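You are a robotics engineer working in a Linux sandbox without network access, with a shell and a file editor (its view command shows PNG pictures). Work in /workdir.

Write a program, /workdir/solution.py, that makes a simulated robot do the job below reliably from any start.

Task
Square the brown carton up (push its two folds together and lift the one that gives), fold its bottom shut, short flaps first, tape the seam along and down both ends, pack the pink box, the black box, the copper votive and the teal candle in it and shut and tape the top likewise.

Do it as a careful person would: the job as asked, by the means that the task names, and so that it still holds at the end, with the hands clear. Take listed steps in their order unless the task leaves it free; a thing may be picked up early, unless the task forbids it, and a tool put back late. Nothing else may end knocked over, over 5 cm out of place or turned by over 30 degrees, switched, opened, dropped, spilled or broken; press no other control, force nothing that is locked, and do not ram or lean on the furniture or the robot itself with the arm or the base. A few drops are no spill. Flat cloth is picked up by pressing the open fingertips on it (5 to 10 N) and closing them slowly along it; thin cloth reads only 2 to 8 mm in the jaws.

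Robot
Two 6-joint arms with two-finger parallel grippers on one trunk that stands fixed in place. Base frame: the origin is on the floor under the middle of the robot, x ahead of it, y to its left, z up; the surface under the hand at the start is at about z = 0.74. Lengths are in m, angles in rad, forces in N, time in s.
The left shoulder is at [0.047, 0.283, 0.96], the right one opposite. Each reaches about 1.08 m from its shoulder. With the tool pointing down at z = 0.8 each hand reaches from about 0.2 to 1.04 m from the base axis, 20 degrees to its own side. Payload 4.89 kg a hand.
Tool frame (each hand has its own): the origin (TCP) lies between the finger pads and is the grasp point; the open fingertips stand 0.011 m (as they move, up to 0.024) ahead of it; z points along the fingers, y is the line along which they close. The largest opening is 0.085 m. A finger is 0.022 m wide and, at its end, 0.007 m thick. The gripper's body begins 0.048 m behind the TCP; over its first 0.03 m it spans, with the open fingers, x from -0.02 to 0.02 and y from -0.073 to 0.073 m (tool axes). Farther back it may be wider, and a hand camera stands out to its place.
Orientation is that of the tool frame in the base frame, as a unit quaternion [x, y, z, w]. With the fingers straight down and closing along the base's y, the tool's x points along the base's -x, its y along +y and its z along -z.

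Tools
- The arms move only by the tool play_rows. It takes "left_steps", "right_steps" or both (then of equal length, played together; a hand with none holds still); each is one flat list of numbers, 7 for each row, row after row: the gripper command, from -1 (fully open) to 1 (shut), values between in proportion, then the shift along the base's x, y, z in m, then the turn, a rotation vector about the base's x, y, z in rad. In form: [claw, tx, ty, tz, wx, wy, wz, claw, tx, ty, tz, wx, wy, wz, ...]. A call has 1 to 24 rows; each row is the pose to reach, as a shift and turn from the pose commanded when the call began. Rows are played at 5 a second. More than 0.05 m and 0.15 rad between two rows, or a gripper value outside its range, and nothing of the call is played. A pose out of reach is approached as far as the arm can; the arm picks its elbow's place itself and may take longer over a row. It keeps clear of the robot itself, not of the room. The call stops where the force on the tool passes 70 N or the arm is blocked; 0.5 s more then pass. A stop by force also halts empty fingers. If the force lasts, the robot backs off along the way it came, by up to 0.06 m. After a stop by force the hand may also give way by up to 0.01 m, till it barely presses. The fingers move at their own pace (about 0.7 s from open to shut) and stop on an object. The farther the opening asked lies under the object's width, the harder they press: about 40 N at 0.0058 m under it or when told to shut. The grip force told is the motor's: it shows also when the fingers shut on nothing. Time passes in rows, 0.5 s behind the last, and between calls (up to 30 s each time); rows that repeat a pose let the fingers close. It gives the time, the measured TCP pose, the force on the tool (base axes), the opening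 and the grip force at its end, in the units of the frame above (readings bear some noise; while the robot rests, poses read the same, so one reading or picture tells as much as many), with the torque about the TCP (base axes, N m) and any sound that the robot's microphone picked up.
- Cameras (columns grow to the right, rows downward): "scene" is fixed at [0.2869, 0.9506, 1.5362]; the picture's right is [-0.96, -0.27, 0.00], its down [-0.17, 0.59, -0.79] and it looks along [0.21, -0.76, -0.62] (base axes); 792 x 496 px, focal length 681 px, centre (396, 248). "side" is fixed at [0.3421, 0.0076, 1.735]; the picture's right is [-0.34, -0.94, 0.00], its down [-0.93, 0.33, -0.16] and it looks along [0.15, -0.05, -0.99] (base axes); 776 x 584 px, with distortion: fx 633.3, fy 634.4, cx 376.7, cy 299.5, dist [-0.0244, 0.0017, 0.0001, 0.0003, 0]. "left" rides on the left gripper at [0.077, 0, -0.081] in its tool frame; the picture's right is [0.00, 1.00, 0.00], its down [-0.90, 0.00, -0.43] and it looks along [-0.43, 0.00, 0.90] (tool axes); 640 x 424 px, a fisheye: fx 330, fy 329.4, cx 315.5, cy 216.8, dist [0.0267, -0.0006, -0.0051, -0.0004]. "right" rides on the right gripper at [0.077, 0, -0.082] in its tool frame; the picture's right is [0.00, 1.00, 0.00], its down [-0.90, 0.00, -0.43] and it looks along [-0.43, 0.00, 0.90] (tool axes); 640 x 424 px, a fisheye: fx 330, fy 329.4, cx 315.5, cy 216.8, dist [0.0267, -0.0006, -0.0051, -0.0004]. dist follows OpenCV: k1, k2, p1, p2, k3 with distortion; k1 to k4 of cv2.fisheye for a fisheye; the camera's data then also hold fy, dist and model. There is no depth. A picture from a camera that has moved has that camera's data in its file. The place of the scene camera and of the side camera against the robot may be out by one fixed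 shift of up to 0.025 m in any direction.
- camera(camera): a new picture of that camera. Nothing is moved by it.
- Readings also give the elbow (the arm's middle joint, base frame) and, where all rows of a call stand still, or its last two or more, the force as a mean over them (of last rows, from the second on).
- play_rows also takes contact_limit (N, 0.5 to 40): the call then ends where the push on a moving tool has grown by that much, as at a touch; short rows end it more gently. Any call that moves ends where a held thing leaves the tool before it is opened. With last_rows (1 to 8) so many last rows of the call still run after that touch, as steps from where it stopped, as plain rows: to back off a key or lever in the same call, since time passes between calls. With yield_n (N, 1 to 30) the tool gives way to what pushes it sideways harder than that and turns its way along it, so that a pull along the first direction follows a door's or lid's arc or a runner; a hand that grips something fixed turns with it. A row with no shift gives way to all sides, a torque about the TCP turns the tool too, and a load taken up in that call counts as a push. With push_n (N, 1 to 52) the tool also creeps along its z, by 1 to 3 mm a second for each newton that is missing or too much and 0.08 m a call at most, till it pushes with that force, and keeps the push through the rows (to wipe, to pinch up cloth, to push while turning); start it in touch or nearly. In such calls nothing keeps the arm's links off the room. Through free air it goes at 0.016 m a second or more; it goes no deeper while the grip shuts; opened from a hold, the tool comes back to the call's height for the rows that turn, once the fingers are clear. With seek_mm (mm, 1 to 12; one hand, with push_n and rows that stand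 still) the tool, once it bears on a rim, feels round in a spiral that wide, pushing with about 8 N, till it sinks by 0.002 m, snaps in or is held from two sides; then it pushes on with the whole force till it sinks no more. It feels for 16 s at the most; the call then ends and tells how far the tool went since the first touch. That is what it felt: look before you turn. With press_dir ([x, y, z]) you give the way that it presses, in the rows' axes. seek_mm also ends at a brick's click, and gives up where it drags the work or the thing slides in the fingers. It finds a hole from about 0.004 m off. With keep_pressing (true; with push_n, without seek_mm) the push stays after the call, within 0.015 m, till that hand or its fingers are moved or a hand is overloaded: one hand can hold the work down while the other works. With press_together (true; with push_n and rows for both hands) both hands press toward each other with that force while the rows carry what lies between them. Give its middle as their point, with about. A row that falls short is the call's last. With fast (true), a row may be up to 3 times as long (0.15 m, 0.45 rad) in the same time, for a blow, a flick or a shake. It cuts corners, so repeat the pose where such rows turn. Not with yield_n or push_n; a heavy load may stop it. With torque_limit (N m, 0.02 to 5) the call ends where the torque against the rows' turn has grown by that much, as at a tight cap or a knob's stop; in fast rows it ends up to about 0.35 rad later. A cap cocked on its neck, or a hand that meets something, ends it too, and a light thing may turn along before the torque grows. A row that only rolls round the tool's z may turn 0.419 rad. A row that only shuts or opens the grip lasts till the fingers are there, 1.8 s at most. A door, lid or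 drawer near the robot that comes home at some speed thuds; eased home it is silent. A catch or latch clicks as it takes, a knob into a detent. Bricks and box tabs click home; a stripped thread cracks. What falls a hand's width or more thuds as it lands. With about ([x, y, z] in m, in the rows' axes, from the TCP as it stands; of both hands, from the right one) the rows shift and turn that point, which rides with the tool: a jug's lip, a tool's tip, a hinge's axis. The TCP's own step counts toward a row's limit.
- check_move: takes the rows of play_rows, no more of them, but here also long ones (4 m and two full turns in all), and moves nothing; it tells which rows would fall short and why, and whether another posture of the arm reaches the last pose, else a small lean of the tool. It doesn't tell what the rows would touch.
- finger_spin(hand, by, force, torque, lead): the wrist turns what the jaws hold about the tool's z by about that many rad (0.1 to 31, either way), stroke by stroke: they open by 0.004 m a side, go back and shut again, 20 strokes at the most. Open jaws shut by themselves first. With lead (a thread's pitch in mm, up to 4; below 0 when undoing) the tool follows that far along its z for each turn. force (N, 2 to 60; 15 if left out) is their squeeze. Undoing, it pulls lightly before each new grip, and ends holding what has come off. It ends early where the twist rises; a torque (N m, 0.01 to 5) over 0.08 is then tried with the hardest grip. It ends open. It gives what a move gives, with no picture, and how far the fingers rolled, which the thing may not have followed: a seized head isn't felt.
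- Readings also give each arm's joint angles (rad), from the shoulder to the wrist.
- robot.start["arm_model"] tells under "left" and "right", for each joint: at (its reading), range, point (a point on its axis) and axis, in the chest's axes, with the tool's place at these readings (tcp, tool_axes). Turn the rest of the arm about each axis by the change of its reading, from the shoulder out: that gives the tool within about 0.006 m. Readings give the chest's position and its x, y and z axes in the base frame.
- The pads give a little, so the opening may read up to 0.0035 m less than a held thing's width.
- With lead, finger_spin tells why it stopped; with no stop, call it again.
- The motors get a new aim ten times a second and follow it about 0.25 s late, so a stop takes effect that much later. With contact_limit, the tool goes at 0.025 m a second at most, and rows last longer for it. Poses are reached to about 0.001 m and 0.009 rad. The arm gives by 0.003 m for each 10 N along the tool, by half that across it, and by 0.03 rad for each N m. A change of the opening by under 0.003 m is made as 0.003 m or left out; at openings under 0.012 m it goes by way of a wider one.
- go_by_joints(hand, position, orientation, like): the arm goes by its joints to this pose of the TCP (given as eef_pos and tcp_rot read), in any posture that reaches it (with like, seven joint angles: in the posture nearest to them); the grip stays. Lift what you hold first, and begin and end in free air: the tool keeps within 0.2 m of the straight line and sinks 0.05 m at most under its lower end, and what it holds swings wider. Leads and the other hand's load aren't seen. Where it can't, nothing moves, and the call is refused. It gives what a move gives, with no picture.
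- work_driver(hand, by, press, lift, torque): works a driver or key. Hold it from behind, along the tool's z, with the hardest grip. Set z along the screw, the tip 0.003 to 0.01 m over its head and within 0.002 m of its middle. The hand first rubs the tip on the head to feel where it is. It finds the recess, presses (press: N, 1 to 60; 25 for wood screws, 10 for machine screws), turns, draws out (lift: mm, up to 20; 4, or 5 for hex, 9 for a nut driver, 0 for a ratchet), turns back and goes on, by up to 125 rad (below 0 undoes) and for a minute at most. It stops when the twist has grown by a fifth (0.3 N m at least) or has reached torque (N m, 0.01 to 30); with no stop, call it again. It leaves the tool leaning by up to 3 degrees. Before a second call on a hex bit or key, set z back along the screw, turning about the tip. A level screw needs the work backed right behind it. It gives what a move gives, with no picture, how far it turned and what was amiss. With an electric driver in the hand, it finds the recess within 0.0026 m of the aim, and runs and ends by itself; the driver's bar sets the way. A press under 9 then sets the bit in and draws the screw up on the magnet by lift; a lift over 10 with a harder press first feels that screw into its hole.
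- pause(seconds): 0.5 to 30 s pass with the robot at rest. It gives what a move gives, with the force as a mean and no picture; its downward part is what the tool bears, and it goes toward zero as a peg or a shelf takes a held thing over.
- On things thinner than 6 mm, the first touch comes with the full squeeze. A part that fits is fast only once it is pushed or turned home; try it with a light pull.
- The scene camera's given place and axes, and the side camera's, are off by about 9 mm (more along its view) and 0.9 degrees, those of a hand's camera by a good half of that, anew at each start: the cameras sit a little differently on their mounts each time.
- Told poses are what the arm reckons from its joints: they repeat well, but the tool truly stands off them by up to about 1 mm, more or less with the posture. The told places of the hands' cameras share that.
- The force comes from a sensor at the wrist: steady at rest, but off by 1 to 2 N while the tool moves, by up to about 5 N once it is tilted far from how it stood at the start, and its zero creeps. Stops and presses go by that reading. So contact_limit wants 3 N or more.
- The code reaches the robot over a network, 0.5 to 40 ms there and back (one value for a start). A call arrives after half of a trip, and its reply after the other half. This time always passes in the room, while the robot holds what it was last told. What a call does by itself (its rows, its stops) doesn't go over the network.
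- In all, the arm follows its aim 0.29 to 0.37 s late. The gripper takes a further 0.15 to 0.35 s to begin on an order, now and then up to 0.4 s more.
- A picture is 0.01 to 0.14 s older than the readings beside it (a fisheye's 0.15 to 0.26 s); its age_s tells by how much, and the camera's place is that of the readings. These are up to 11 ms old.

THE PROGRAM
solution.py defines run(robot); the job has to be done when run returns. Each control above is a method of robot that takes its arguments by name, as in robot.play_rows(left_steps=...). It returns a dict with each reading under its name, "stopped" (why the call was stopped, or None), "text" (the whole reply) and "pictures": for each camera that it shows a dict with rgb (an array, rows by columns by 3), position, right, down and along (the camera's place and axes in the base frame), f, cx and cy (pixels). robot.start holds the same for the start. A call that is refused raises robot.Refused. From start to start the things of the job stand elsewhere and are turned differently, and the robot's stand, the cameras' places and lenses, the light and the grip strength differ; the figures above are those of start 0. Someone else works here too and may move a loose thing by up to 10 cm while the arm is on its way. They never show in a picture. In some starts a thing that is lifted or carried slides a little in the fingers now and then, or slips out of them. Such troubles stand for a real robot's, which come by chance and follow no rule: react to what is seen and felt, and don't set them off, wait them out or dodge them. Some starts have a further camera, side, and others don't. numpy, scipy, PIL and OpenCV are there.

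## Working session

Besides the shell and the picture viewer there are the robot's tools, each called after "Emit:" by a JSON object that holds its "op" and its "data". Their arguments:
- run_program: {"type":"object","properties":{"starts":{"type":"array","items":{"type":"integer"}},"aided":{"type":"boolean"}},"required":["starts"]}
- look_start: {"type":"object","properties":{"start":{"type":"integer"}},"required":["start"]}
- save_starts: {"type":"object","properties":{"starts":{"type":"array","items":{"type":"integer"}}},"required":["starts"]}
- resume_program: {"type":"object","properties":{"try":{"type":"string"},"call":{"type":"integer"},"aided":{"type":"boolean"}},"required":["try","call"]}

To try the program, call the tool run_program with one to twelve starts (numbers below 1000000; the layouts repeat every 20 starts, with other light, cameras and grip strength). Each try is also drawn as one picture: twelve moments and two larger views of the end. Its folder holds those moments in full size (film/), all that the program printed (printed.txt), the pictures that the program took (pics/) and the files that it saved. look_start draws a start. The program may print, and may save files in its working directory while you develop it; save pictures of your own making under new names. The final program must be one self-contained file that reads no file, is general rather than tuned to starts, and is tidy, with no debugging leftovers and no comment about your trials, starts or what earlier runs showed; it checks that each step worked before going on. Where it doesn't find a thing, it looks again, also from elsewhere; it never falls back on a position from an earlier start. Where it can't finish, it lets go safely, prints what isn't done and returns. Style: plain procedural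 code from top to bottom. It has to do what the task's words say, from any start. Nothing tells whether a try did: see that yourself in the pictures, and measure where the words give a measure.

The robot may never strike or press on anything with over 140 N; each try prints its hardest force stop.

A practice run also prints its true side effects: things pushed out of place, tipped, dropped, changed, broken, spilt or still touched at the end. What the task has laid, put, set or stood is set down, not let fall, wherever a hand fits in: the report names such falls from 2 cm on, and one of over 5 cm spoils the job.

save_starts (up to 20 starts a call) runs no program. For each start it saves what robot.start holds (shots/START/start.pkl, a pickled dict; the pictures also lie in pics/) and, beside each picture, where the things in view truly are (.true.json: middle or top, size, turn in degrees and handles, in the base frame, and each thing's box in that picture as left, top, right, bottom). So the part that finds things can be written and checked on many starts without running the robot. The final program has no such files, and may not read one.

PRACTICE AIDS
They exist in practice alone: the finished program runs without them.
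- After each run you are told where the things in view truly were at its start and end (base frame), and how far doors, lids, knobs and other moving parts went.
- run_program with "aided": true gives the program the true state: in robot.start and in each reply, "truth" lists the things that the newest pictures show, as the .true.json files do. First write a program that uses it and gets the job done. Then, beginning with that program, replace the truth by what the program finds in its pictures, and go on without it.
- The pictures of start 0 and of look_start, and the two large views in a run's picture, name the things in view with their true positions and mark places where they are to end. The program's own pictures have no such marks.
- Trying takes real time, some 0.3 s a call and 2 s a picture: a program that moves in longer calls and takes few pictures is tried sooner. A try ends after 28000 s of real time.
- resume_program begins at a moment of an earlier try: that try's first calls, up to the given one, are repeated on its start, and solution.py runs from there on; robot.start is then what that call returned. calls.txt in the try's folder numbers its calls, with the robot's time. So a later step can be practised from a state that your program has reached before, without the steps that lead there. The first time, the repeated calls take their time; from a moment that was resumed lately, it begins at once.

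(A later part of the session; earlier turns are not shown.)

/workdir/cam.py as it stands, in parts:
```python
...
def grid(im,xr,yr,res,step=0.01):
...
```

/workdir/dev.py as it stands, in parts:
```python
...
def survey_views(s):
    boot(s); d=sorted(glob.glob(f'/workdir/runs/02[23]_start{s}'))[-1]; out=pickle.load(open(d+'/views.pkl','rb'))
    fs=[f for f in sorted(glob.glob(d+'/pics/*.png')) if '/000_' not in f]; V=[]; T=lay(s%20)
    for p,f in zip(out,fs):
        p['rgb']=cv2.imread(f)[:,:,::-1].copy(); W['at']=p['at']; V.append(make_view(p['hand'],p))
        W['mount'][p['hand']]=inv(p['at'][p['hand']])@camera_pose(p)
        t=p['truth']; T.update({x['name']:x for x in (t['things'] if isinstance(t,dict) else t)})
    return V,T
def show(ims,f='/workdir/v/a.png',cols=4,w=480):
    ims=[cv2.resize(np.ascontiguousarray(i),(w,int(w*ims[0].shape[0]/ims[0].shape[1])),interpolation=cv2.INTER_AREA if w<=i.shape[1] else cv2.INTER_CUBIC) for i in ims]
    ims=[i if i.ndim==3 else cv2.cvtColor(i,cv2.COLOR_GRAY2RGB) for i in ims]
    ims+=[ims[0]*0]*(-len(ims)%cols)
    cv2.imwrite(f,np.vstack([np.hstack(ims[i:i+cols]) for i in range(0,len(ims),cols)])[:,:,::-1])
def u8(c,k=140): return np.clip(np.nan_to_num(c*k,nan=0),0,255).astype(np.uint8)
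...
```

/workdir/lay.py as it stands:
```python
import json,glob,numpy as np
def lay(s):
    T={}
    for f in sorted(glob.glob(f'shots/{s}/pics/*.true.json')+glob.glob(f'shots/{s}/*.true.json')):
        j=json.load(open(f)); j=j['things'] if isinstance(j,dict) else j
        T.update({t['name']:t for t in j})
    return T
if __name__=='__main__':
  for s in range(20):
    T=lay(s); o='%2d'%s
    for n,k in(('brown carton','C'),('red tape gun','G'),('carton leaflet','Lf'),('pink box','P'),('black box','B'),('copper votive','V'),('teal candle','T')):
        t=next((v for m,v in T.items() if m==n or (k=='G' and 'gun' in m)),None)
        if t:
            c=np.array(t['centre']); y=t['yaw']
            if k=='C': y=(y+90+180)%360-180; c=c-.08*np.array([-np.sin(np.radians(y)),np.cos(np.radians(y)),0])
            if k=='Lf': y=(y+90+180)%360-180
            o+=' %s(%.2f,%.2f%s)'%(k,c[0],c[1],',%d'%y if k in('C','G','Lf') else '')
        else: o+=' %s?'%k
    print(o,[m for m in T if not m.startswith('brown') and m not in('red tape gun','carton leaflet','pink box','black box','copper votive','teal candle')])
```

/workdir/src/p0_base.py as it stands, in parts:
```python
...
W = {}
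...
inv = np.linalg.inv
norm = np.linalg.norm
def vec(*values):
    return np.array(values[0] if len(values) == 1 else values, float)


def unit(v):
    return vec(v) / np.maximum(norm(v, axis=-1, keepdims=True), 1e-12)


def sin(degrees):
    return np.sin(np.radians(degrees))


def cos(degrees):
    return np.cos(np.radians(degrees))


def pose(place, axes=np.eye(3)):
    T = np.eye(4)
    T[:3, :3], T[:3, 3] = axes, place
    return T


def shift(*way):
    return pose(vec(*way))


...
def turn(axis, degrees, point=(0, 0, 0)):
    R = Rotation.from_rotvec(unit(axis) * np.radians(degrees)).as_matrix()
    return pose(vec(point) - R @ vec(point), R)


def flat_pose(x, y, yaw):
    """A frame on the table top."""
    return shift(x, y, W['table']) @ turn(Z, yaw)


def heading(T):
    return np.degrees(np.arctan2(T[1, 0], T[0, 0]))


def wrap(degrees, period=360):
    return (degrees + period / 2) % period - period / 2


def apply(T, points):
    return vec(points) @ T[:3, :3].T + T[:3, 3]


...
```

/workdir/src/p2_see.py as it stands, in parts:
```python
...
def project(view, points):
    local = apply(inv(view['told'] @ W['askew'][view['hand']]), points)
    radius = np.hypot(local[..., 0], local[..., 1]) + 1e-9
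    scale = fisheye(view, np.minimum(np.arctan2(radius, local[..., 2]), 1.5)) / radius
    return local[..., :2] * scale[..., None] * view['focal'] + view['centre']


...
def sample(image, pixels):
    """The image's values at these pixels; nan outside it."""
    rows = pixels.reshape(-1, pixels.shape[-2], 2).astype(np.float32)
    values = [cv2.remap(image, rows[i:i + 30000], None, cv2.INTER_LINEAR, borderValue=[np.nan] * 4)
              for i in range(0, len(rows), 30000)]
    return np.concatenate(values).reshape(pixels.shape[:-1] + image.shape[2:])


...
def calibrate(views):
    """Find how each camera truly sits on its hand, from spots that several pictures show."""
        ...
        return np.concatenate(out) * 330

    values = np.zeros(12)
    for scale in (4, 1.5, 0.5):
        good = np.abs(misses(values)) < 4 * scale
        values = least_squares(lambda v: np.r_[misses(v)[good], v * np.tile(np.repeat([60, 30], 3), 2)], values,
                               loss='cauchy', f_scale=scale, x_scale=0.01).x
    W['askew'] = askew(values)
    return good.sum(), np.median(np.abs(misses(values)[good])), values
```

View /workdir/v/a.png

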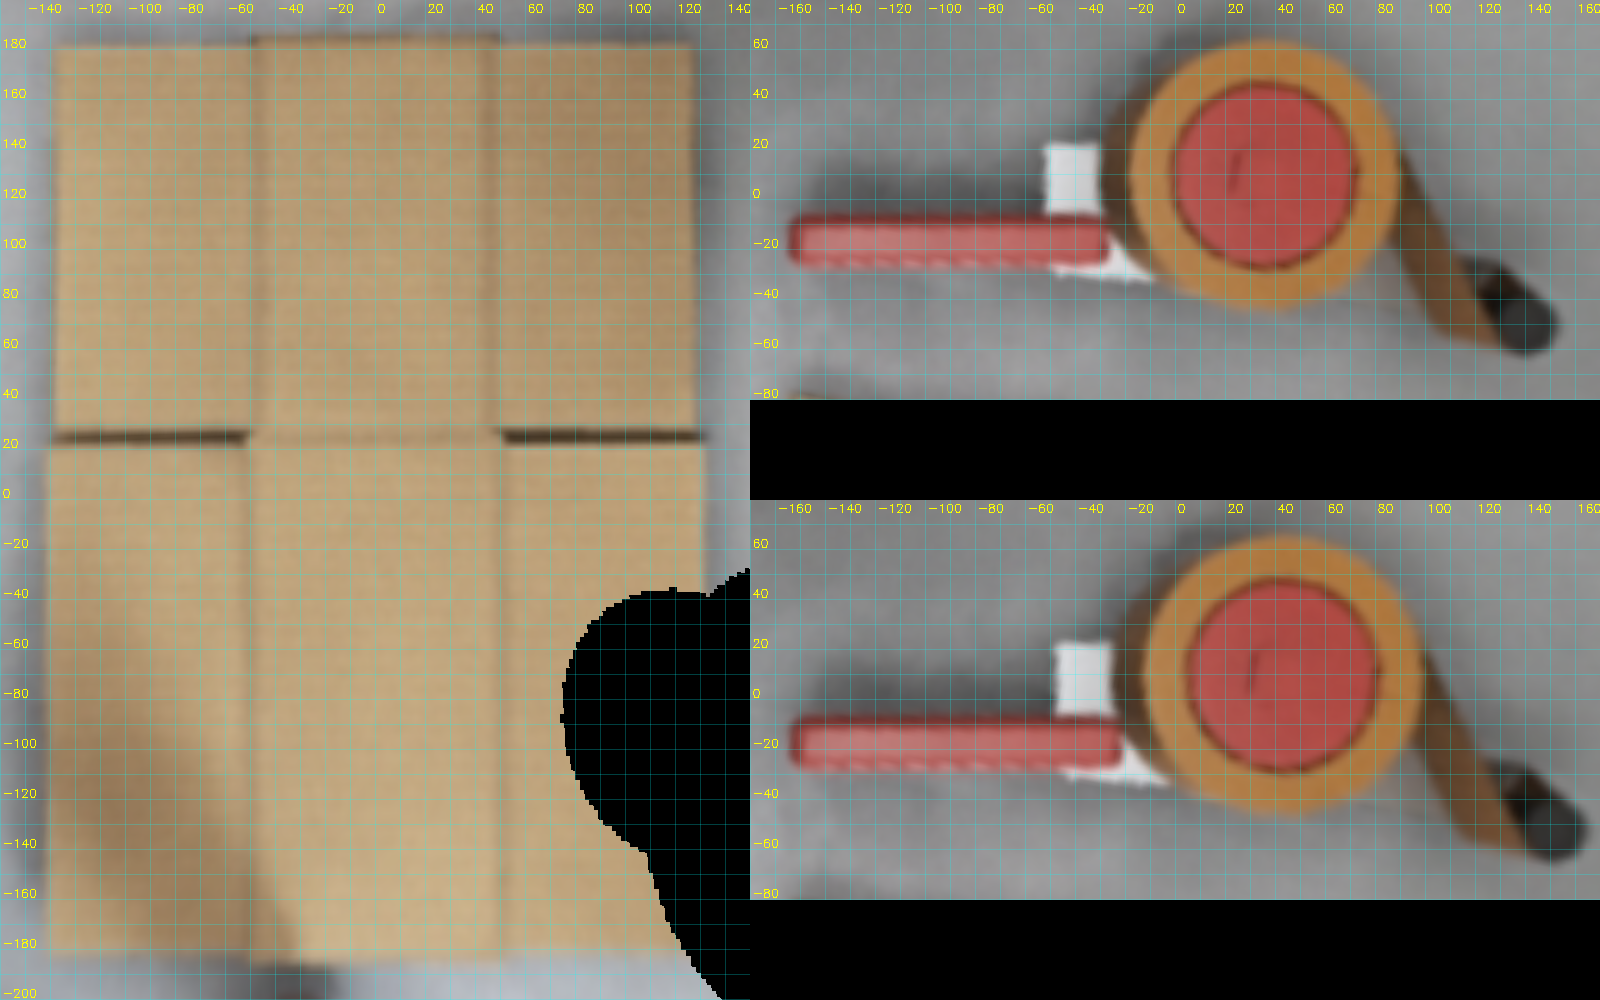

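```bash
cd /workdir && sed -i 's/    return good.sum(), np.median(np.abs(misses(values)\[good\])), values/    return good.sum()/' src/p2_see.py && cat > src/p3_fit.py <<'E'
# ---------------------------------------------------------------- finding things by their outlines

def ramp(value, low, high):
    return np.clip((value - low) / (high - low), 0, 1)


# How much a pixel looks like each kind of thing, from its log red/green, log blue/green and log brightness.
TONES = {
    'card': lambda r, b, l: ramp(r - b, 0.08, 0.38) * ramp(-b - 0.5 * r, -0.06, 0.03),
    'tape': lambda r, b, l: ramp(r - b, 0.55, 0.8) * ramp(-b, 0.3, 0.45),
    'red': lambda r, b, l: ramp(r + 0.6 * b, 0.1, 0.55) * ramp(b, 0.3, 0.1),
    'pink': lambda r, b, l: ramp(r + b, 0.03, 0.13) * ramp(b, -0.03, 0.02) * ramp(l, -0.6, -0.3),
    'teal': lambda r, b, l: ramp(-r, 0.08, 0.38) * ramp(b, 0.2, 0.1),
    'black': lambda r, b, l: ramp(-l, 0.15, 0.65) * ramp(np.abs(r), 0.3, 0.15),
    'copper': lambda r, b, l: ramp(r, 0.05, 0.25) * ramp(r + b, -0.04, 0.06) * ramp(b, 0.03, -0.02) * ramp(r, 0.8, 0.65),
    'grey': lambda r, b, l: ramp(np.hypot(r, b), 0.2, 0.08) * ramp(l, -0.7, -0.35),
    'paper': lambda r, b, l: ramp(l, 0.0, 0.25) * ramp(r - b, 0.02, 0.07) * ramp(r - b, 0.33, 0.22),
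    'glow': lambda r, b, l: ramp(l, 0.25, 0.45) * ramp(np.hypot(r, b), 0.2, 0.12),
}


def tone(view, kind):
    if kind not in view:
        red, green, blue = np.moveaxis(np.log(view['colours']), -1, 0)
        view[kind] = TONES[kind](red - green, blue - green, green).astype(np.float32)
    return view[kind]


def rectangle(x0, x1, y0, y1, z):
    return vec((x0, y0, z), (x1, y0, z), (x1, y1, z), (x0, y1, z))


def disc(x, y, radius, z):
    angles = np.arange(0, 360, 15)
    return np.c_[x + radius * cos(angles), y + radius * sin(angles), np.full(24, z)]


def prism(top, depth):
    """The faces of a solid that reaches this far down from its top face."""
    return [top] + [vec(a, b, b - depth * Z, a - depth * Z) for a, b in zip(top, np.roll(top, -1, 0))]


def outline(faces):
    """Points along the faces' edges, as weights on the faces' corners; and for each its edge's way and outward way."""
    corners = np.concatenate(faces)
    spacing = np.ptp(corners, axis=0).max() / 24
    weights, ways, outs, first = [], [], [], 0
    for face in faces:
        for i, (a, b) in enumerate(zip(face, np.roll(face, -1, 0))):
            count, way, radial = int(norm(b - a) / spacing) + 1, unit(b - a), a - face.mean(0)
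            row = np.zeros((count, len(corners)))
            row[:, first + (i + 1) % len(face)] = (np.arange(count) + 0.5) / count
            row[:, first + i] = 1 - row.sum(1)
            weights.append(row)
            ways += [way] * count
            outs += [unit(radial - way * (radial @ way))] * count
        first += len(face)
    return np.concatenate(weights), vec(ways), vec(outs)


def rim(view, faces, points, ways, outs):
    """The points' pixels and outward normals, and which of them lie on the solid's silhouette."""
    pixels = project(view, points)
    normals = unit(project(view, points + 0.001 * ways) - pixels)[:, ::-1] * [1, -1]
    normals *= np.sign(np.sum(normals * (project(view, points + 0.001 * outs) - pixels), 1))[:, None]
    filled = np.zeros(view['raw'].shape[:2], np.uint8)
    for face in faces:
        border = np.linspace(face, np.roll(face, -1, 0), 6, axis=1).reshape(-1, 3)
        cv2.fillPoly(filled, [np.round(project(view, border) * 16).astype(np.int32)], 1, shift=4)
    outside = sample(filled.astype(np.float32), pixels[:, None] + normals[:, None] * [[2.5], [4.5]]).max(1) < 0.5
    return pixels, normals, outside


def search(faces, kind, views, grid, yaws, inset, near=None):
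    """The x, y and yaw at which the shape is most plainly of its kind inside and not outside, and its score.

    A solid is judged by the silhouette that it shows at the pose near; flat faces need no such pose."""
    weights, ways, outs = outline(faces)
    points = weights @ np.concatenate(faces)
    places = np.stack(np.meshgrid(*grid, [W['table']]), -1).reshape(-1, 1, 3)
    picks = [np.arange(len(points)) for _ in views]
    if near is not None:
        placed = [apply(near, face) for face in faces]
        picks = [np.flatnonzero(rim(view, placed, apply(near, points), ways @ near[:3, :3].T, outs @ near[:3, :3].T)[2]) for view in views]

    def score(origins, axes, most):
        total, count = np.zeros(len(origins)), np.zeros(len(origins))
        for view, pick in zip(views, picks):
            pick = pick[np.linspace(0, len(pick) - 1, min(most, len(pick))).astype(int)]
            if len(pick):
                inner, outer = (sample(tone(view, kind), project(view, origins + (points + s * inset * outs)[pick] @ axes)) for s in (-1, 1))
                total += np.nansum(inner - outer, 1)
                count += np.isfinite(inner - outer).mean(1) * len(pick) + 0.1 * len(pick)
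        return total / np.maximum(count, 1)

    turns = np.stack([turn(Z, yaw)[:3, :3].T for yaw in yaws])
    rough = np.stack([score(places, axes, 12) for axes in turns])
    which_yaw, which_place = np.unravel_index(np.argsort(-rough, axis=None)[:400], rough.shape)
    fine = score(places[which_place], turns[which_yaw], 100)
    best = fine.argmax()
    return vec(*places[which_place[best], 0, :2], yaws[which_yaw[best]]), fine[best]


def fit(shape, kind, views, start, trust=(), reaches=(10, 6, 3, 3), frame=flat_pose):
    """Move a shape (x, y, yaw, then the shape's own values, each known to about trust) onto its edges in the views.

    Returns the values, and the share of its visible outline that then lies on an edge."""
    def faces_at(values):
        return [apply(frame(*values[:3]), face) for face in shape(*values[3:])]

    values = vec(start)
    scale = vec(0.05, 0.05, 30, *trust)
    for reach in reaches:
        faces = faces_at(values)
        weights, ways, outs = outline(faces)
        offsets = np.arange(-reach - 1.5, reach + 1.6, 0.5)
        middles, edges, visible = offsets[3:-3], [], 0
        for view in views:
            pixels, normals, outside = rim(view, faces, weights @ np.concatenate(faces), ways, outs)
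            profile = sample(tone(view, kind), pixels[:, None] + offsets[:, None] * normals[:, None])
            outside &= np.isfinite(profile).all(1)
            drop = np.nan_to_num(profile[:, :-6] - profile[:, 6:]).clip(0)
            peak = middles[(drop * (1 - 0.4 * np.abs(middles) / reach)).argmax(1)]
            drop = drop ** 2 * (np.abs(middles - peak[:, None]) < 2.1)
            found = pixels + normals * (drop @ middles / (drop.sum(1) + 1e-9))[:, None]
            good = outside & (drop.max(1) > 0.06)
            edges.append((view, weights[good], found[good], normals[good]))
            visible += outside.sum()

        def misses(trial):
            corners = np.concatenate(faces_at(trial))
            return np.concatenate([np.sum((project(view, w @ corners) - found) * normals, 1) for view, w, found, normals in edges]
                                  + [(trial - start) / scale])

        values = least_squares(misses, values, x_scale=scale, loss='cauchy', f_scale=reach / 4, max_nfev=12).x
    return values, (np.abs(misses(values)[:-len(values)]) < 1.8).sum() / (visible + 5)


# ---------------------------------------------------------------- the things

# Half the carton's length and width between its walls' middles, the flaps' length, and the height of the
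# long flaps' hinges when it stands on its open top flaps and when it stands on its shut bottom.
LONG, SHORT, FLAP, BOTTOM_UP, UPRIGHT = 0.107, 0.082, 0.081, 0.182, 0.105
LYING = pose((0.1315, 0, 0.0837), np.c_[Y, -Z, -X])

# name: (tone, length (0 if round), width, height)
GOODS = {'pink box': ('pink', 0.09, 0.048, 0.046), 'black box': ('black', 0.08, 0.045, 0.034),
         'copper votive': ('copper', 0, 0.05, 0.062), 'teal candle': ('teal', 0, 0.048, 0.066)}


def flat_shape():
    return (prism(rectangle(-0.1315, 0.1315, -0.182, 0.022, 0.012), 0.009) + prism(rectangle(-0.1315, 0.1315, 0, 0.182, 0.0035), 0.0035)
            + [rectangle(-0.128, 0.128, 0.02, 0.182, 0.009), rectangle(-0.05, 0.05, -0.186, 0.186, 0.008)])


def carton_shape(hinge, shear, *bends):
    """The set-up carton with its upper flaps (far, left, near, right) bent inward by so many degrees."""
    skew = np.eye(3)
    skew[1, 0] = np.tan(np.radians(shear))
    faces = []
    for out, bend in zip((X, Y, -X, -Y), bends):
        along = np.cross(Z, out)
        half, width, top = (LONG, SHORT, hinge - 0.0035) if out[0] else (SHORT, LONG, hinge)
        crease, way = out * (half + 0.001) + top * Z, FLAP * (Z * cos(bend) - out * sin(bend))
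        faces.append(vec([crease + s * (width + 0.001) * along - z * Z for s, z in ((-1, 0), (1, 0), (1, top), (-1, top))]) @ skew)
        faces.append(vec([crease + s * (width - 0.005) * along + k * way for s, k in ((-1, 0), (1, 0), (1, 1), (-1, 1))]) @ skew)
    return faces


def good_shape(name):
    _, length, width, height = GOODS[name]
    if length:
        return prism(rectangle(-length / 2, length / 2, -width / 2, width / 2, height), height)
    return prism(disc(0, 0, width / 2, height), 0.01)


def gun_shape():
    return [disc(0.038, 0.009, 0.0385, 0.054)] + prism(rectangle(-0.1535, -0.025, -0.029, -0.007, 0.041), 0.024)


def leaflet_shape():
    return [vec((-0.0965, -0.21, 0.002), (0.0965, -0.21, 0.265), (0.0965, 0.21, 0.265), (-0.0965, 0.21, 0.002))]


def table_shape():
    return [rectangle(0, 0.6, 0, 0.9, 0)]


E
cat > t1.py <<'E'
exec(open('dev.py').read())
def draw(v,faces,im=None):
    im=u8(v['colours']) if im is None else im
    for f in faces:
        b=np.linspace(f,np.roll(f,-1,0),8,axis=1).reshape(-1,3); cv2.polylines(im,[np.round(project(v,b)*16).astype(np.int32)],True,(0,255,0),1,cv2.LINE_AA,4)
    return im
ar=np.arange
for s in map(int,sys.argv[1:]):
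    V,T=survey_views(s); calibrate(V); o='%d'%s; t=time.time()
    def cmp(n,val,q,sc,dy=0,off=(0,0,0),per=360):
        if n not in T: return ' %s? %.2f %.2f'%(n[:4],sc,q)
        F=shift(*T[n]['centre'])@turn(Z,T[n]['yaw']+dy)@shift(*off)
        return ' %s(%.1f %.1f %.1f|%.2f %.2f)'%(n[:4],*(val[:2]-F[:2,3])*1e3,wrap(val[2]-heading(F),per) if per else 0,sc,q)
    g,sc=search([rectangle(-.131,.131,-.183,.183,.008)],'card',V,(ar(.25,.9,.02),ar(-.15,.4,.02)),ar(-80,90,8),.015)
    v,q=fit(flat_shape,'card',V,g); o+=cmp('brown carton',v,q,sc,90,(0,-.08,0))
    g,sc=search(gun_shape()[:2],'red',V,(ar(.3,1,.012),ar(.1,.7,.012)),ar(-90,91,10),.009)
    v,q=fit(gun_shape,'red',V,g); o+=cmp('red tape gun',v,q,sc)
    for n,(k,l,w,h) in GOODS.items():
        g,sc=search(good_shape(n)[:1],k,V,(ar(.15,.9,.01),ar(-.4,.3,.01)),ar(0,180,20) if l else [0],.008)
        v,q=fit(lambda:good_shape(n),k,V,g,reaches=(5,3,3)); o+=cmp(n,v,q,sc,per=180 if l else 0)
    g,sc=search(leaflet_shape(),'paper',V,(ar(.55,1.1,.02),ar(-.4,.45,.02)),ar(-64,33,6),.012)
    v,q=fit(leaflet_shape,'paper',V,g); o+=cmp('carton leaflet',v,q,sc,90)
    g,sc=search(table_shape(),'grey',V,(ar(0.05,.6,.02),ar(-.5,0,.02)),ar(-60,31,5),.02)
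    v,q=fit(lambda d:[rectangle(0,d,0,.9,0)],'grey',V,[*g,.6],[.05]); o+=' table %s %.2f %.2f'%(v.round(3),sc,q)
    if 'video lamp switch' in T: o+=' lamp%s'%apply(inv(flat_pose(*v[:3])),T['video lamp switch']['centre']).round(3)
    print(o,'%.0fs'%(time.time()-t))
E
python3 t1.py 0 1 2 3 4 5 6 7 8 9
```

```text
0 brow(-0.3 0.8 0.0|0.84 0.98) red (-0.6 0.6 0.2|0.76 0.89) pink(-0.1 5.0 0.6|0.39 0.53) blac(-1.8 34.0 -1.9|0.32 0.24) copp(-1.6 1.4 0.0|0.78 0.68) teal(-1.2 3.0 0.0|0.48 0.73) cart(1.5 0.5 -0.1|0.47 0.71) table [ 0.346 -0.33   0.021  0.618] 0.42 0.50 lamp[ 0.454 -0.173  0.293] 4s
1 brow(0.3 0.9 0.2|0.85 0.96) red (-1.2 1.5 0.6|0.68 0.91) pink(-0.3 4.4 -0.8|0.39 0.62) blac(-1.0 2.4 -0.3|0.33 0.66) copp(-0.0 1.6 0.0|0.82 0.81) teal(-0.1 1.0 0.0|0.78 0.85) cart(2.8 3.3 0.2|0.30 0.72) table [ 0.346 -0.23   0.143  0.616] 0.44 0.54 lamp[ 0.453 -0.173  0.293] 4s
2 brow(-0.1 -0.4 0.2|0.81 0.94) red (-1.6 0.5 0.3|0.68 0.89) pink(-1.0 3.2 0.2|0.52 0.77) blac(-0.3 2.1 -1.9|0.37 0.62) copp(1.4 -1.1 0.0|0.78 0.61) teal(1.3 1.0 0.0|0.69 0.83) cart(2.6 0.3 -0.0|0.35 0.64) table [ 0.247 -0.281  0.142  0.613] 0.39 0.49 lamp[ 0.453 -0.172  0.293] 4s
3 brow(0.0 0.5 -0.3|0.86 0.97) red ? 0.59 0.88 pink(1.8 1.4 -1.7|0.57 0.83) blac(0.5 0.5 0.7|0.29 0.58) copp(-0.0 -0.2 0.0|0.87 0.72) teal(0.5 1.0 0.0|0.68 0.79) cart? 0.37 0.65 table [  0.328  -0.019 -44.896   0.591] 0.50 0.49 lamp[ 0.454 -0.171  0.293] 4s
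4 brow(-0.1 0.5 0.2|0.81 0.95) red (-1.0 0.3 0.6|0.74 0.91) pink(0.8 0.8 -1.1|0.55 0.76) blac(0.8 1.7 -0.3|0.32 0.83) copp(-0.3 0.3 0.0|0.79 0.72) teal(0.6 1.4 0.0|0.73 0.87) cart(1.7 0.7 0.1|0.19 0.46) table [ 0.196 -0.331  0.044  0.607] 0.39 0.45 lamp[ 0.454 -0.172  0.293] 4s
5 brow(0.4 0.3 0.2|0.85 0.96) red (-1.0 1.3 0.4|0.73 0.89) pink(0.7 2.6 -1.4|0.59 0.71) blac(1.5 16.7 -4.2|0.33 0.44) copp(-0.7 2.1 0.0|0.82 0.57) teal(0.6 0.7 0.0|0.75 0.88) cart(2.3 2.0 0.1|0.32 0.60) table [ 0.297 -0.231  0.171  0.638] 0.48 0.57 lamp[ 0.453 -0.172  0.293] 4s
6 brow(0.6 0.8 0.3|0.86 0.97) red (-1.0 1.0 -0.4|0.75 0.93) pink(2.6 1.0 -0.8|0.47 0.65) blac(-0.6 -0.0 0.7|0.46 0.94) copp(-0.6 -0.1 0.0|0.80 0.72) teal(0.3 0.5 0.0|0.75 0.87) cart(1.8 3.0 0.4|0.25 0.50) table [ 0.245 -0.231 -0.026  0.572] 0.44 0.49 lamp[ 0.455 -0.171  0.293] 4s
7 brow(-1.3 1.3 0.1|0.85 0.95) red (-2.0 1.0 0.1|0.63 0.86) pink(-2.3 -1.3 0.4|0.55 0.71) blac(-4.2 24.4 -43.6|0.27 0.28) copp(-2.2 1.1 0.0|0.78 0.65) teal(-3.0 -0.3 0.0|0.67 0.84) cart(0.5 1.6 -0.1|0.20 0.60) table [ 0.294 -0.279 -0.047  0.618] 0.48 0.57 lamp[ 0.457 -0.172  0.293] 4s
8 brow(0.5 -0.8 0.0|0.88 0.97) red (-0.2 0.3 -0.1|0.75 0.93) pink(0.1 0.7 -1.1|0.65 0.75) blac(-0.8 0.1 -1.1|0.37 0.70) copp(-0.9 -0.4 0.0|0.84 0.72) teal(-0.1 -0.6 0.0|0.73 0.82) cart(2.2 0.9 0.1|0.36 0.59) table [ 0.247 -0.281  0.025  0.614] 0.49 0.53 lamp[ 0.453 -0.171  0.293] 4s
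9 brow(-0.1 0.2 0.2|0.87 0.96) red (-0.3 1.0 -0.0|0.58 0.85) pink(2.5 2.4 -0.2|0.32 0.70) blac(-192.8 80.7 42.5|0.29 0.16) copp(-0.0 -0.1 0.0|0.80 0.80) teal(0.1 -0.2 0.0|0.67 0.81) cart(2.2 -1.0 0.2|0.38 0.57) table [  0.187  -0.09  -44.874   0.588] 0.41 0.43 lamp[ 0.453 -0.172  0.293] 4s
```

```bash
cd /workdir && cat >> dev.py <<'E'
def draw(v,faces,im=None,col=(0,255,0)):
    im=u8(v['colours']) if im is None else im
    for f in faces:
        b=np.linspace(f,np.roll(f,-1,0),8,axis=1).reshape(-1,3); cv2.polylines(im,[np.round(project(v,b)*16).astype(np.int32)],True,col,1,cv2.LINE_AA,4)
    return im
def crop(im,uv,r): return cv2.getRectSubPix(im,(2*r,2*r),tuple(map(float,np.clip(uv,0,[639,423]))))
ar=np.arange
E
cat > t2.py <<'E'
exec(open('dev.py').read())
ims=[]
for s in (0,5,7,9):
    V,T=survey_views(s); calibrate(V); c=vec(T['black box']['centre'])
    for v in V:
        if v is not V[4]: ims.append(crop(u8(v['colours']),project(v,c),55))
show(ims,cols=7,w=240)
E
python3 t2.py
```

```text
(no output)
```

View /workdir/v/a.png

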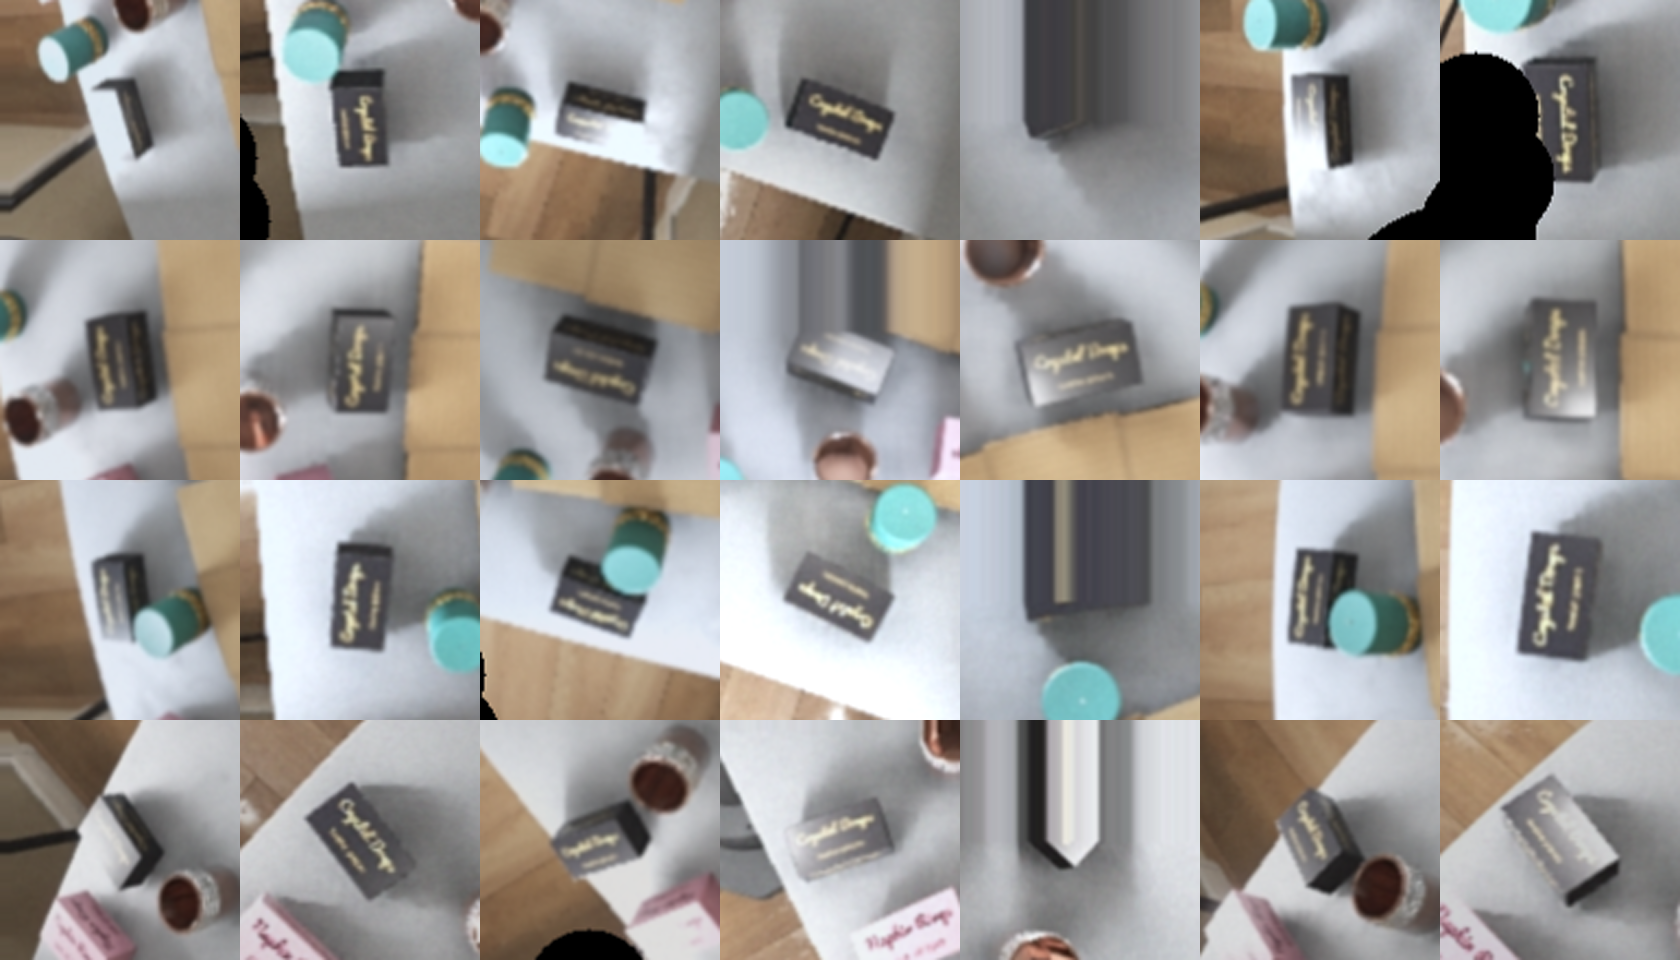

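```bash
cd /workdir && python3 - <<'E'
s=open('src/p3_fit.py').read()
s=s.replace("""    'black': lambda r, b, l: ramp(-l, 0.15, 0.65) * ramp(np.abs(r), 0.3, 0.15),
""","""    'black': lambda r, b, l: np.maximum(ramp(-l, 0.15, 0.65), ramp(printed(l), 0.03, 0.1)) * ramp(np.abs(r + b / 2), 0.15, 0.07),
""")
s=s.replace("""    'glow': lambda r, b, l: ramp(l, 0.25, 0.45) * ramp(np.hypot(r, b), 0.2, 0.12),
""","""    'glow': lambda r, b, l: ramp(l, 0.25, 0.45) * ramp(np.hypot(r, b), 0.2, 0.12),
    'any': lambda r, b, l: np.dstack([2.5 * r, 2.5 * b, l]),
""")
s=s.replace("""# How much a pixel""","""def printed(light):
    \"\"\"How much fine bright print there is about each pixel.\"\"\"
    light = np.nan_to_num(light)
    return cv2.blur(cv2.morphologyEx(light, cv2.MORPH_TOPHAT, np.ones((5, 5))), (11, 11))


# How much a pixel""")
s=s.replace("""def rectangle(""","""def contrast(inner, outer, kind):
    return np.tanh(2 * norm(inner - outer, axis=-1)) if kind == 'any' else inner - outer


def rectangle(""")
s=s.replace("""                total += np.nansum(inner - outer, 1)
                count += np.isfinite(inner - outer).mean(1) * len(pick) + 0.1 * len(pick)
""","""                steps = contrast(inner, outer, kind)
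                total += np.nansum(steps, 1)
                count += np.isfinite(steps).sum(1) + 0.1 * len(pick)
""")
s=s.replace("""            outside &= np.isfinite(profile).all(1)
            drop = np.nan_to_num(profile[:, :-6] - profile[:, 6:]).clip(0)
""","""            drop = contrast(profile[:, :-6], profile[:, 6:], kind)
            if kind == 'any':
                outside |= weights[:, :len(faces[0])].any(1)
            outside &= np.isfinite(drop).all(1)
            drop = np.nan_to_num(drop).clip(0)
""")
s=s.replace("def search(faces, kind, views, grid, yaws, inset, near=None):","def search(faces, kind, views, places, yaws, inset, near=None):")
s=s.replace("""    places = np.stack(np.meshgrid(*grid, [W['table']]), -1).reshape(-1, 1, 3)
""","""    places = places[:, None]
""")
s=s.replace("""def search(faces""","""def grid(x, y, half_x, half_y, step):
    \"\"\"Points on the table's plane round x, y.\"\"\"
    xs, ys = (middle + step * np.arange(-round(half / step), round(half / step) + 1) for middle, half in ((x, half_x), (y, half_y)))
    return np.stack(np.meshgrid(xs, ys, [W['table']]), -1).reshape(-1, 3)


def search(faces""")
s=s.replace("disc(0.038, 0.009, 0.0385, 0.054)] + prism(rectangle(-0.1535, -0.025,","disc(0.037, 0.0095, 0.0385, 0.054)] + prism(rectangle(-0.1535, -0.027,")
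open('src/p3_fit.py','w').write(s)
E
cat > t1.py <<'E'
exec(open('dev.py').read())
ims=[]
for s in map(int,sys.argv[1:]):
    V,T=survey_views(s); calibrate(V); o='%d'%s; t=time.time()
    def cmp(n,val,q,sc,dy=0,off=(0,0,0),per=360):
        F=shift(*T[n]['centre'])@turn(Z,T[n]['yaw']+dy)@shift(*off)
        return ' %s(%.1f %.1f %.1f|%.2f %.2f)'%(n[:4],*(val[:2]-F[:2,3])*1e3,wrap(val[2]-heading(F),per) if per else 0,sc,q)
    g,sc=search(table_shape(),'grey',V,grid(.32,-.25,.28,.26,.02),ar(-60,31,5),.02)
    v,q=fit(table_shape,'grey',V,g); TF=flat_pose(*v)
    P=grid(.5,-.05,.4,.36,.01); L=apply(inv(TF),P); P=P[(L[:,0]>0.01)&(L[:,1]>0.01)&(L[:,0]<.58)]
    for n,(k,l,w,h) in GOODS.items():
        g,sc=search(good_shape(n)[:1],k,V,P,ar(0,180,20) if l else [0],.009); o+=cmp(n,g,0,sc,per=180 if l else 0)[:-6]
        g,sc=search(good_shape(n)[:1],'any',V,grid(*g[:2],.024,.024,.004),ar(0,180,6) if l else [0],.003)
        v,q=fit(lambda:good_shape(n),'any',V,g,reaches=(3,3)); o+=cmp(n,v,q,sc,per=180 if l else 0)[5:]
    print(o,'%.0fs'%(time.time()-t))
E
python3 t1.py 0 1 2 3 4 5 6 7 8 9
```

```text
0 pink(5.0 14.0 3.0|0.37(0.2 0.9 -0.9|0.51 0.89) blac(185.0 305.0 80.0|0.30(189.7 291.8 69.8|0.51 0.54) copp(-2.0 -0.0 0.0|0.79(-1.9 2.4 0.0|0.70 0.82) teal(1.0 3.0 0.0|0.50(-0.2 2.2 0.0|0.78 0.93) 2s
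1 pink(-8.0 3.0 3.0|0.39(0.3 0.5 0.6|0.45 0.81) blac(-0.0 7.0 2.0|0.45(-0.6 1.9 0.5|0.60 0.89) copp(0.0 5.0 0.0|0.83(0.3 1.6 0.0|0.80 0.86) teal(-1.0 -3.0 0.0|0.80(-0.5 1.0 0.0|0.77 0.91) 2s
2 pink(-6.0 -0.0 2.0|0.53(0.5 0.1 0.3|0.39 0.82) blac(2.0 4.0 1.0|0.44(-1.5 3.3 -1.6|0.56 0.78) copp(1.0 -1.0 0.0|0.79(1.3 -1.1 0.0|0.73 0.76) teal(4.0 0.0 0.0|0.72(0.6 0.3 0.0|0.73 0.94) 2s
3 pink(-3.0 6.0 1.0|0.63(0.8 0.8 -0.5|0.53 0.98) blac(3.0 3.0 -6.0|0.43(0.4 0.0 0.4|0.55 0.90) copp(2.0 -2.0 0.0|0.87(-1.2 -0.7 0.0|0.75 0.80) teal(3.0 -2.0 0.0|0.70(0.0 1.3 0.0|0.73 0.89) 2s
4 pink(-3.0 6.0 -12.0|0.60(0.1 0.5 1.1|0.54 0.90) blac(-7.0 3.0 -1.0|0.41(-0.3 1.3 -0.1|0.61 0.94) copp(-3.0 0.0 0.0|0.81(-0.9 1.0 0.0|0.68 0.77) teal(3.0 5.0 0.0|0.74(0.0 1.2 0.0|0.73 0.93) 2s
5 pink(-1.0 5.0 -14.0|0.61(1.6 0.8 -0.8|0.52 0.92) blac(-5.0 1.0 1.0|0.33(0.4 0.3 0.1|0.55 0.90) copp(0.0 2.0 0.0|0.84(-0.1 1.7 0.0|0.72 0.82) teal(-1.0 4.0 0.0|0.76(2.1 0.3 0.0|0.75 0.93) 2s
6 pink(6.0 -4.0 -5.0|0.52(0.4 -0.3 -0.2|0.56 0.94) blac(-7.0 -2.0 0.0|0.49(-1.2 0.7 -0.4|0.60 0.95) copp(0.0 5.0 0.0|0.83(-1.1 0.7 0.0|0.72 0.81) teal(2.0 1.0 0.0|0.77(0.9 0.7 0.0|0.76 0.92) 2s
7 pink(-10.0 0.0 -1.0|0.62(-2.9 1.1 -0.2|0.54 0.96) blac(1.0 -2.0 7.0|0.51(-2.2 1.5 0.9|0.62 0.92) copp(-3.0 0.0 0.0|0.80(-2.9 0.8 0.0|0.73 0.84) teal(-3.0 -0.0 0.0|0.68(-2.9 0.1 0.0|0.77 0.94) 2s
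8 pink(-1.0 3.0 2.0|0.67(0.5 -1.1 -0.1|0.64 0.97) blac(-1.0 5.0 -8.0|0.55(0.1 -0.3 0.1|0.63 0.93) copp(3.0 -1.0 0.0|0.85(-1.3 -0.6 0.0|0.70 0.83) teal(3.0 -1.0 0.0|0.75(-0.7 -0.7 0.0|0.73 0.92) 2s
9 pink(3.0 14.0 -23.0|0.34(0.6 -0.2 0.7|0.48 0.82) blac(321.0 -87.0 -16.0|0.30(320.1 -86.9 -33.9|0.44 0.47) copp(-3.0 -2.0 0.0|0.80(0.3 -1.6 0.0|0.79 0.85) teal(-2.0 -4.0 0.0|0.69(0.7 0.1 0.0|0.76 0.89) 2s
```

```bash
cd /workdir && cat > t2.py <<'E'
exec(open('dev.py').read())
ims=[]
def panel(w,z0,z1,k): return [vec((0,-w,z1),(0,w,z1),(k,w,z0),(k,-w,z0))]
for s in range(10):
    V,T=survey_views(s); calibrate(V)
    g,sc=search(table_shape(),'grey',V,grid(.32,-.25,.28,.26,.02),ar(-60,31,5),.02)
    v,q=fit(table_shape,'grey',V,g); TF=flat_pose(*v)
    g,sc=search(panel(.1,.13,.28,0),'glow',V,grid(.6,-.5,.35,.2,.015),ar(30,170,8),.015)
    v,q=fit(panel,'glow',V,[*g,.1,.13,.28,0],[.05]*4,reaches=(16,10,6,3,3))
    print(s,v.round(3),round(sc,2),round(q,2),apply(inv(TF),[*v[:2],.74]).round(3),round(v[2]-heading(TF)))
    if s in (0,4,9): ims+=[draw(x,[apply(flat_pose(*v[:3]),f) for f in panel(*v[3:])]) for x in (V[1],V[2],V[3],V[7])]
show(ims,w=400)
E
python3 t2.py
```

```text
0 [  0.786  -0.601 180.081   0.144   0.081   0.271  -0.   ] 0.31 0.93 [ 0.441 -0.272  0.   ] 180
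1 [  0.786  -0.499 180.091   0.144   0.085   0.274   0.   ] 0.29 0.93 [ 0.439 -0.27   0.   ] 180
2 [  0.685  -0.549 180.233   0.141   0.087   0.271  -0.   ] 0.33 0.88 [ 0.438 -0.269  0.   ] 180
3 [  0.449  -0.519 135.02    0.143   0.086   0.273  -0.001] 0.48 0.98 [ 0.438 -0.269  0.   ] 180
4 [  0.635  -0.599 180.091   0.144   0.084   0.273   0.   ] 0.34 0.95 [ 0.439 -0.269  0.   ] 180
5 [  0.735  -0.498 180.13    0.143   0.086   0.276  -0.001] 0.32 0.94 [ 0.437 -0.268  0.   ] 180
6 [  0.685  -0.499 179.908   0.143   0.087   0.273   0.002] 0.29 0.94 [ 0.44  -0.268  0.   ] 180
7 [  0.735  -0.55  179.894   0.145   0.083   0.27    0.003] 0.35 0.93 [ 0.441 -0.27   0.   ] 180
8 [  0.685  -0.551 179.962   0.143   0.086   0.273   0.001] 0.34 0.95 [ 0.439 -0.27   0.   ] 180
9 [  0.308  -0.591 135.108   0.143   0.088   0.273   0.   ] 0.3 0.97 [ 0.439 -0.269  0.   ] 180
```

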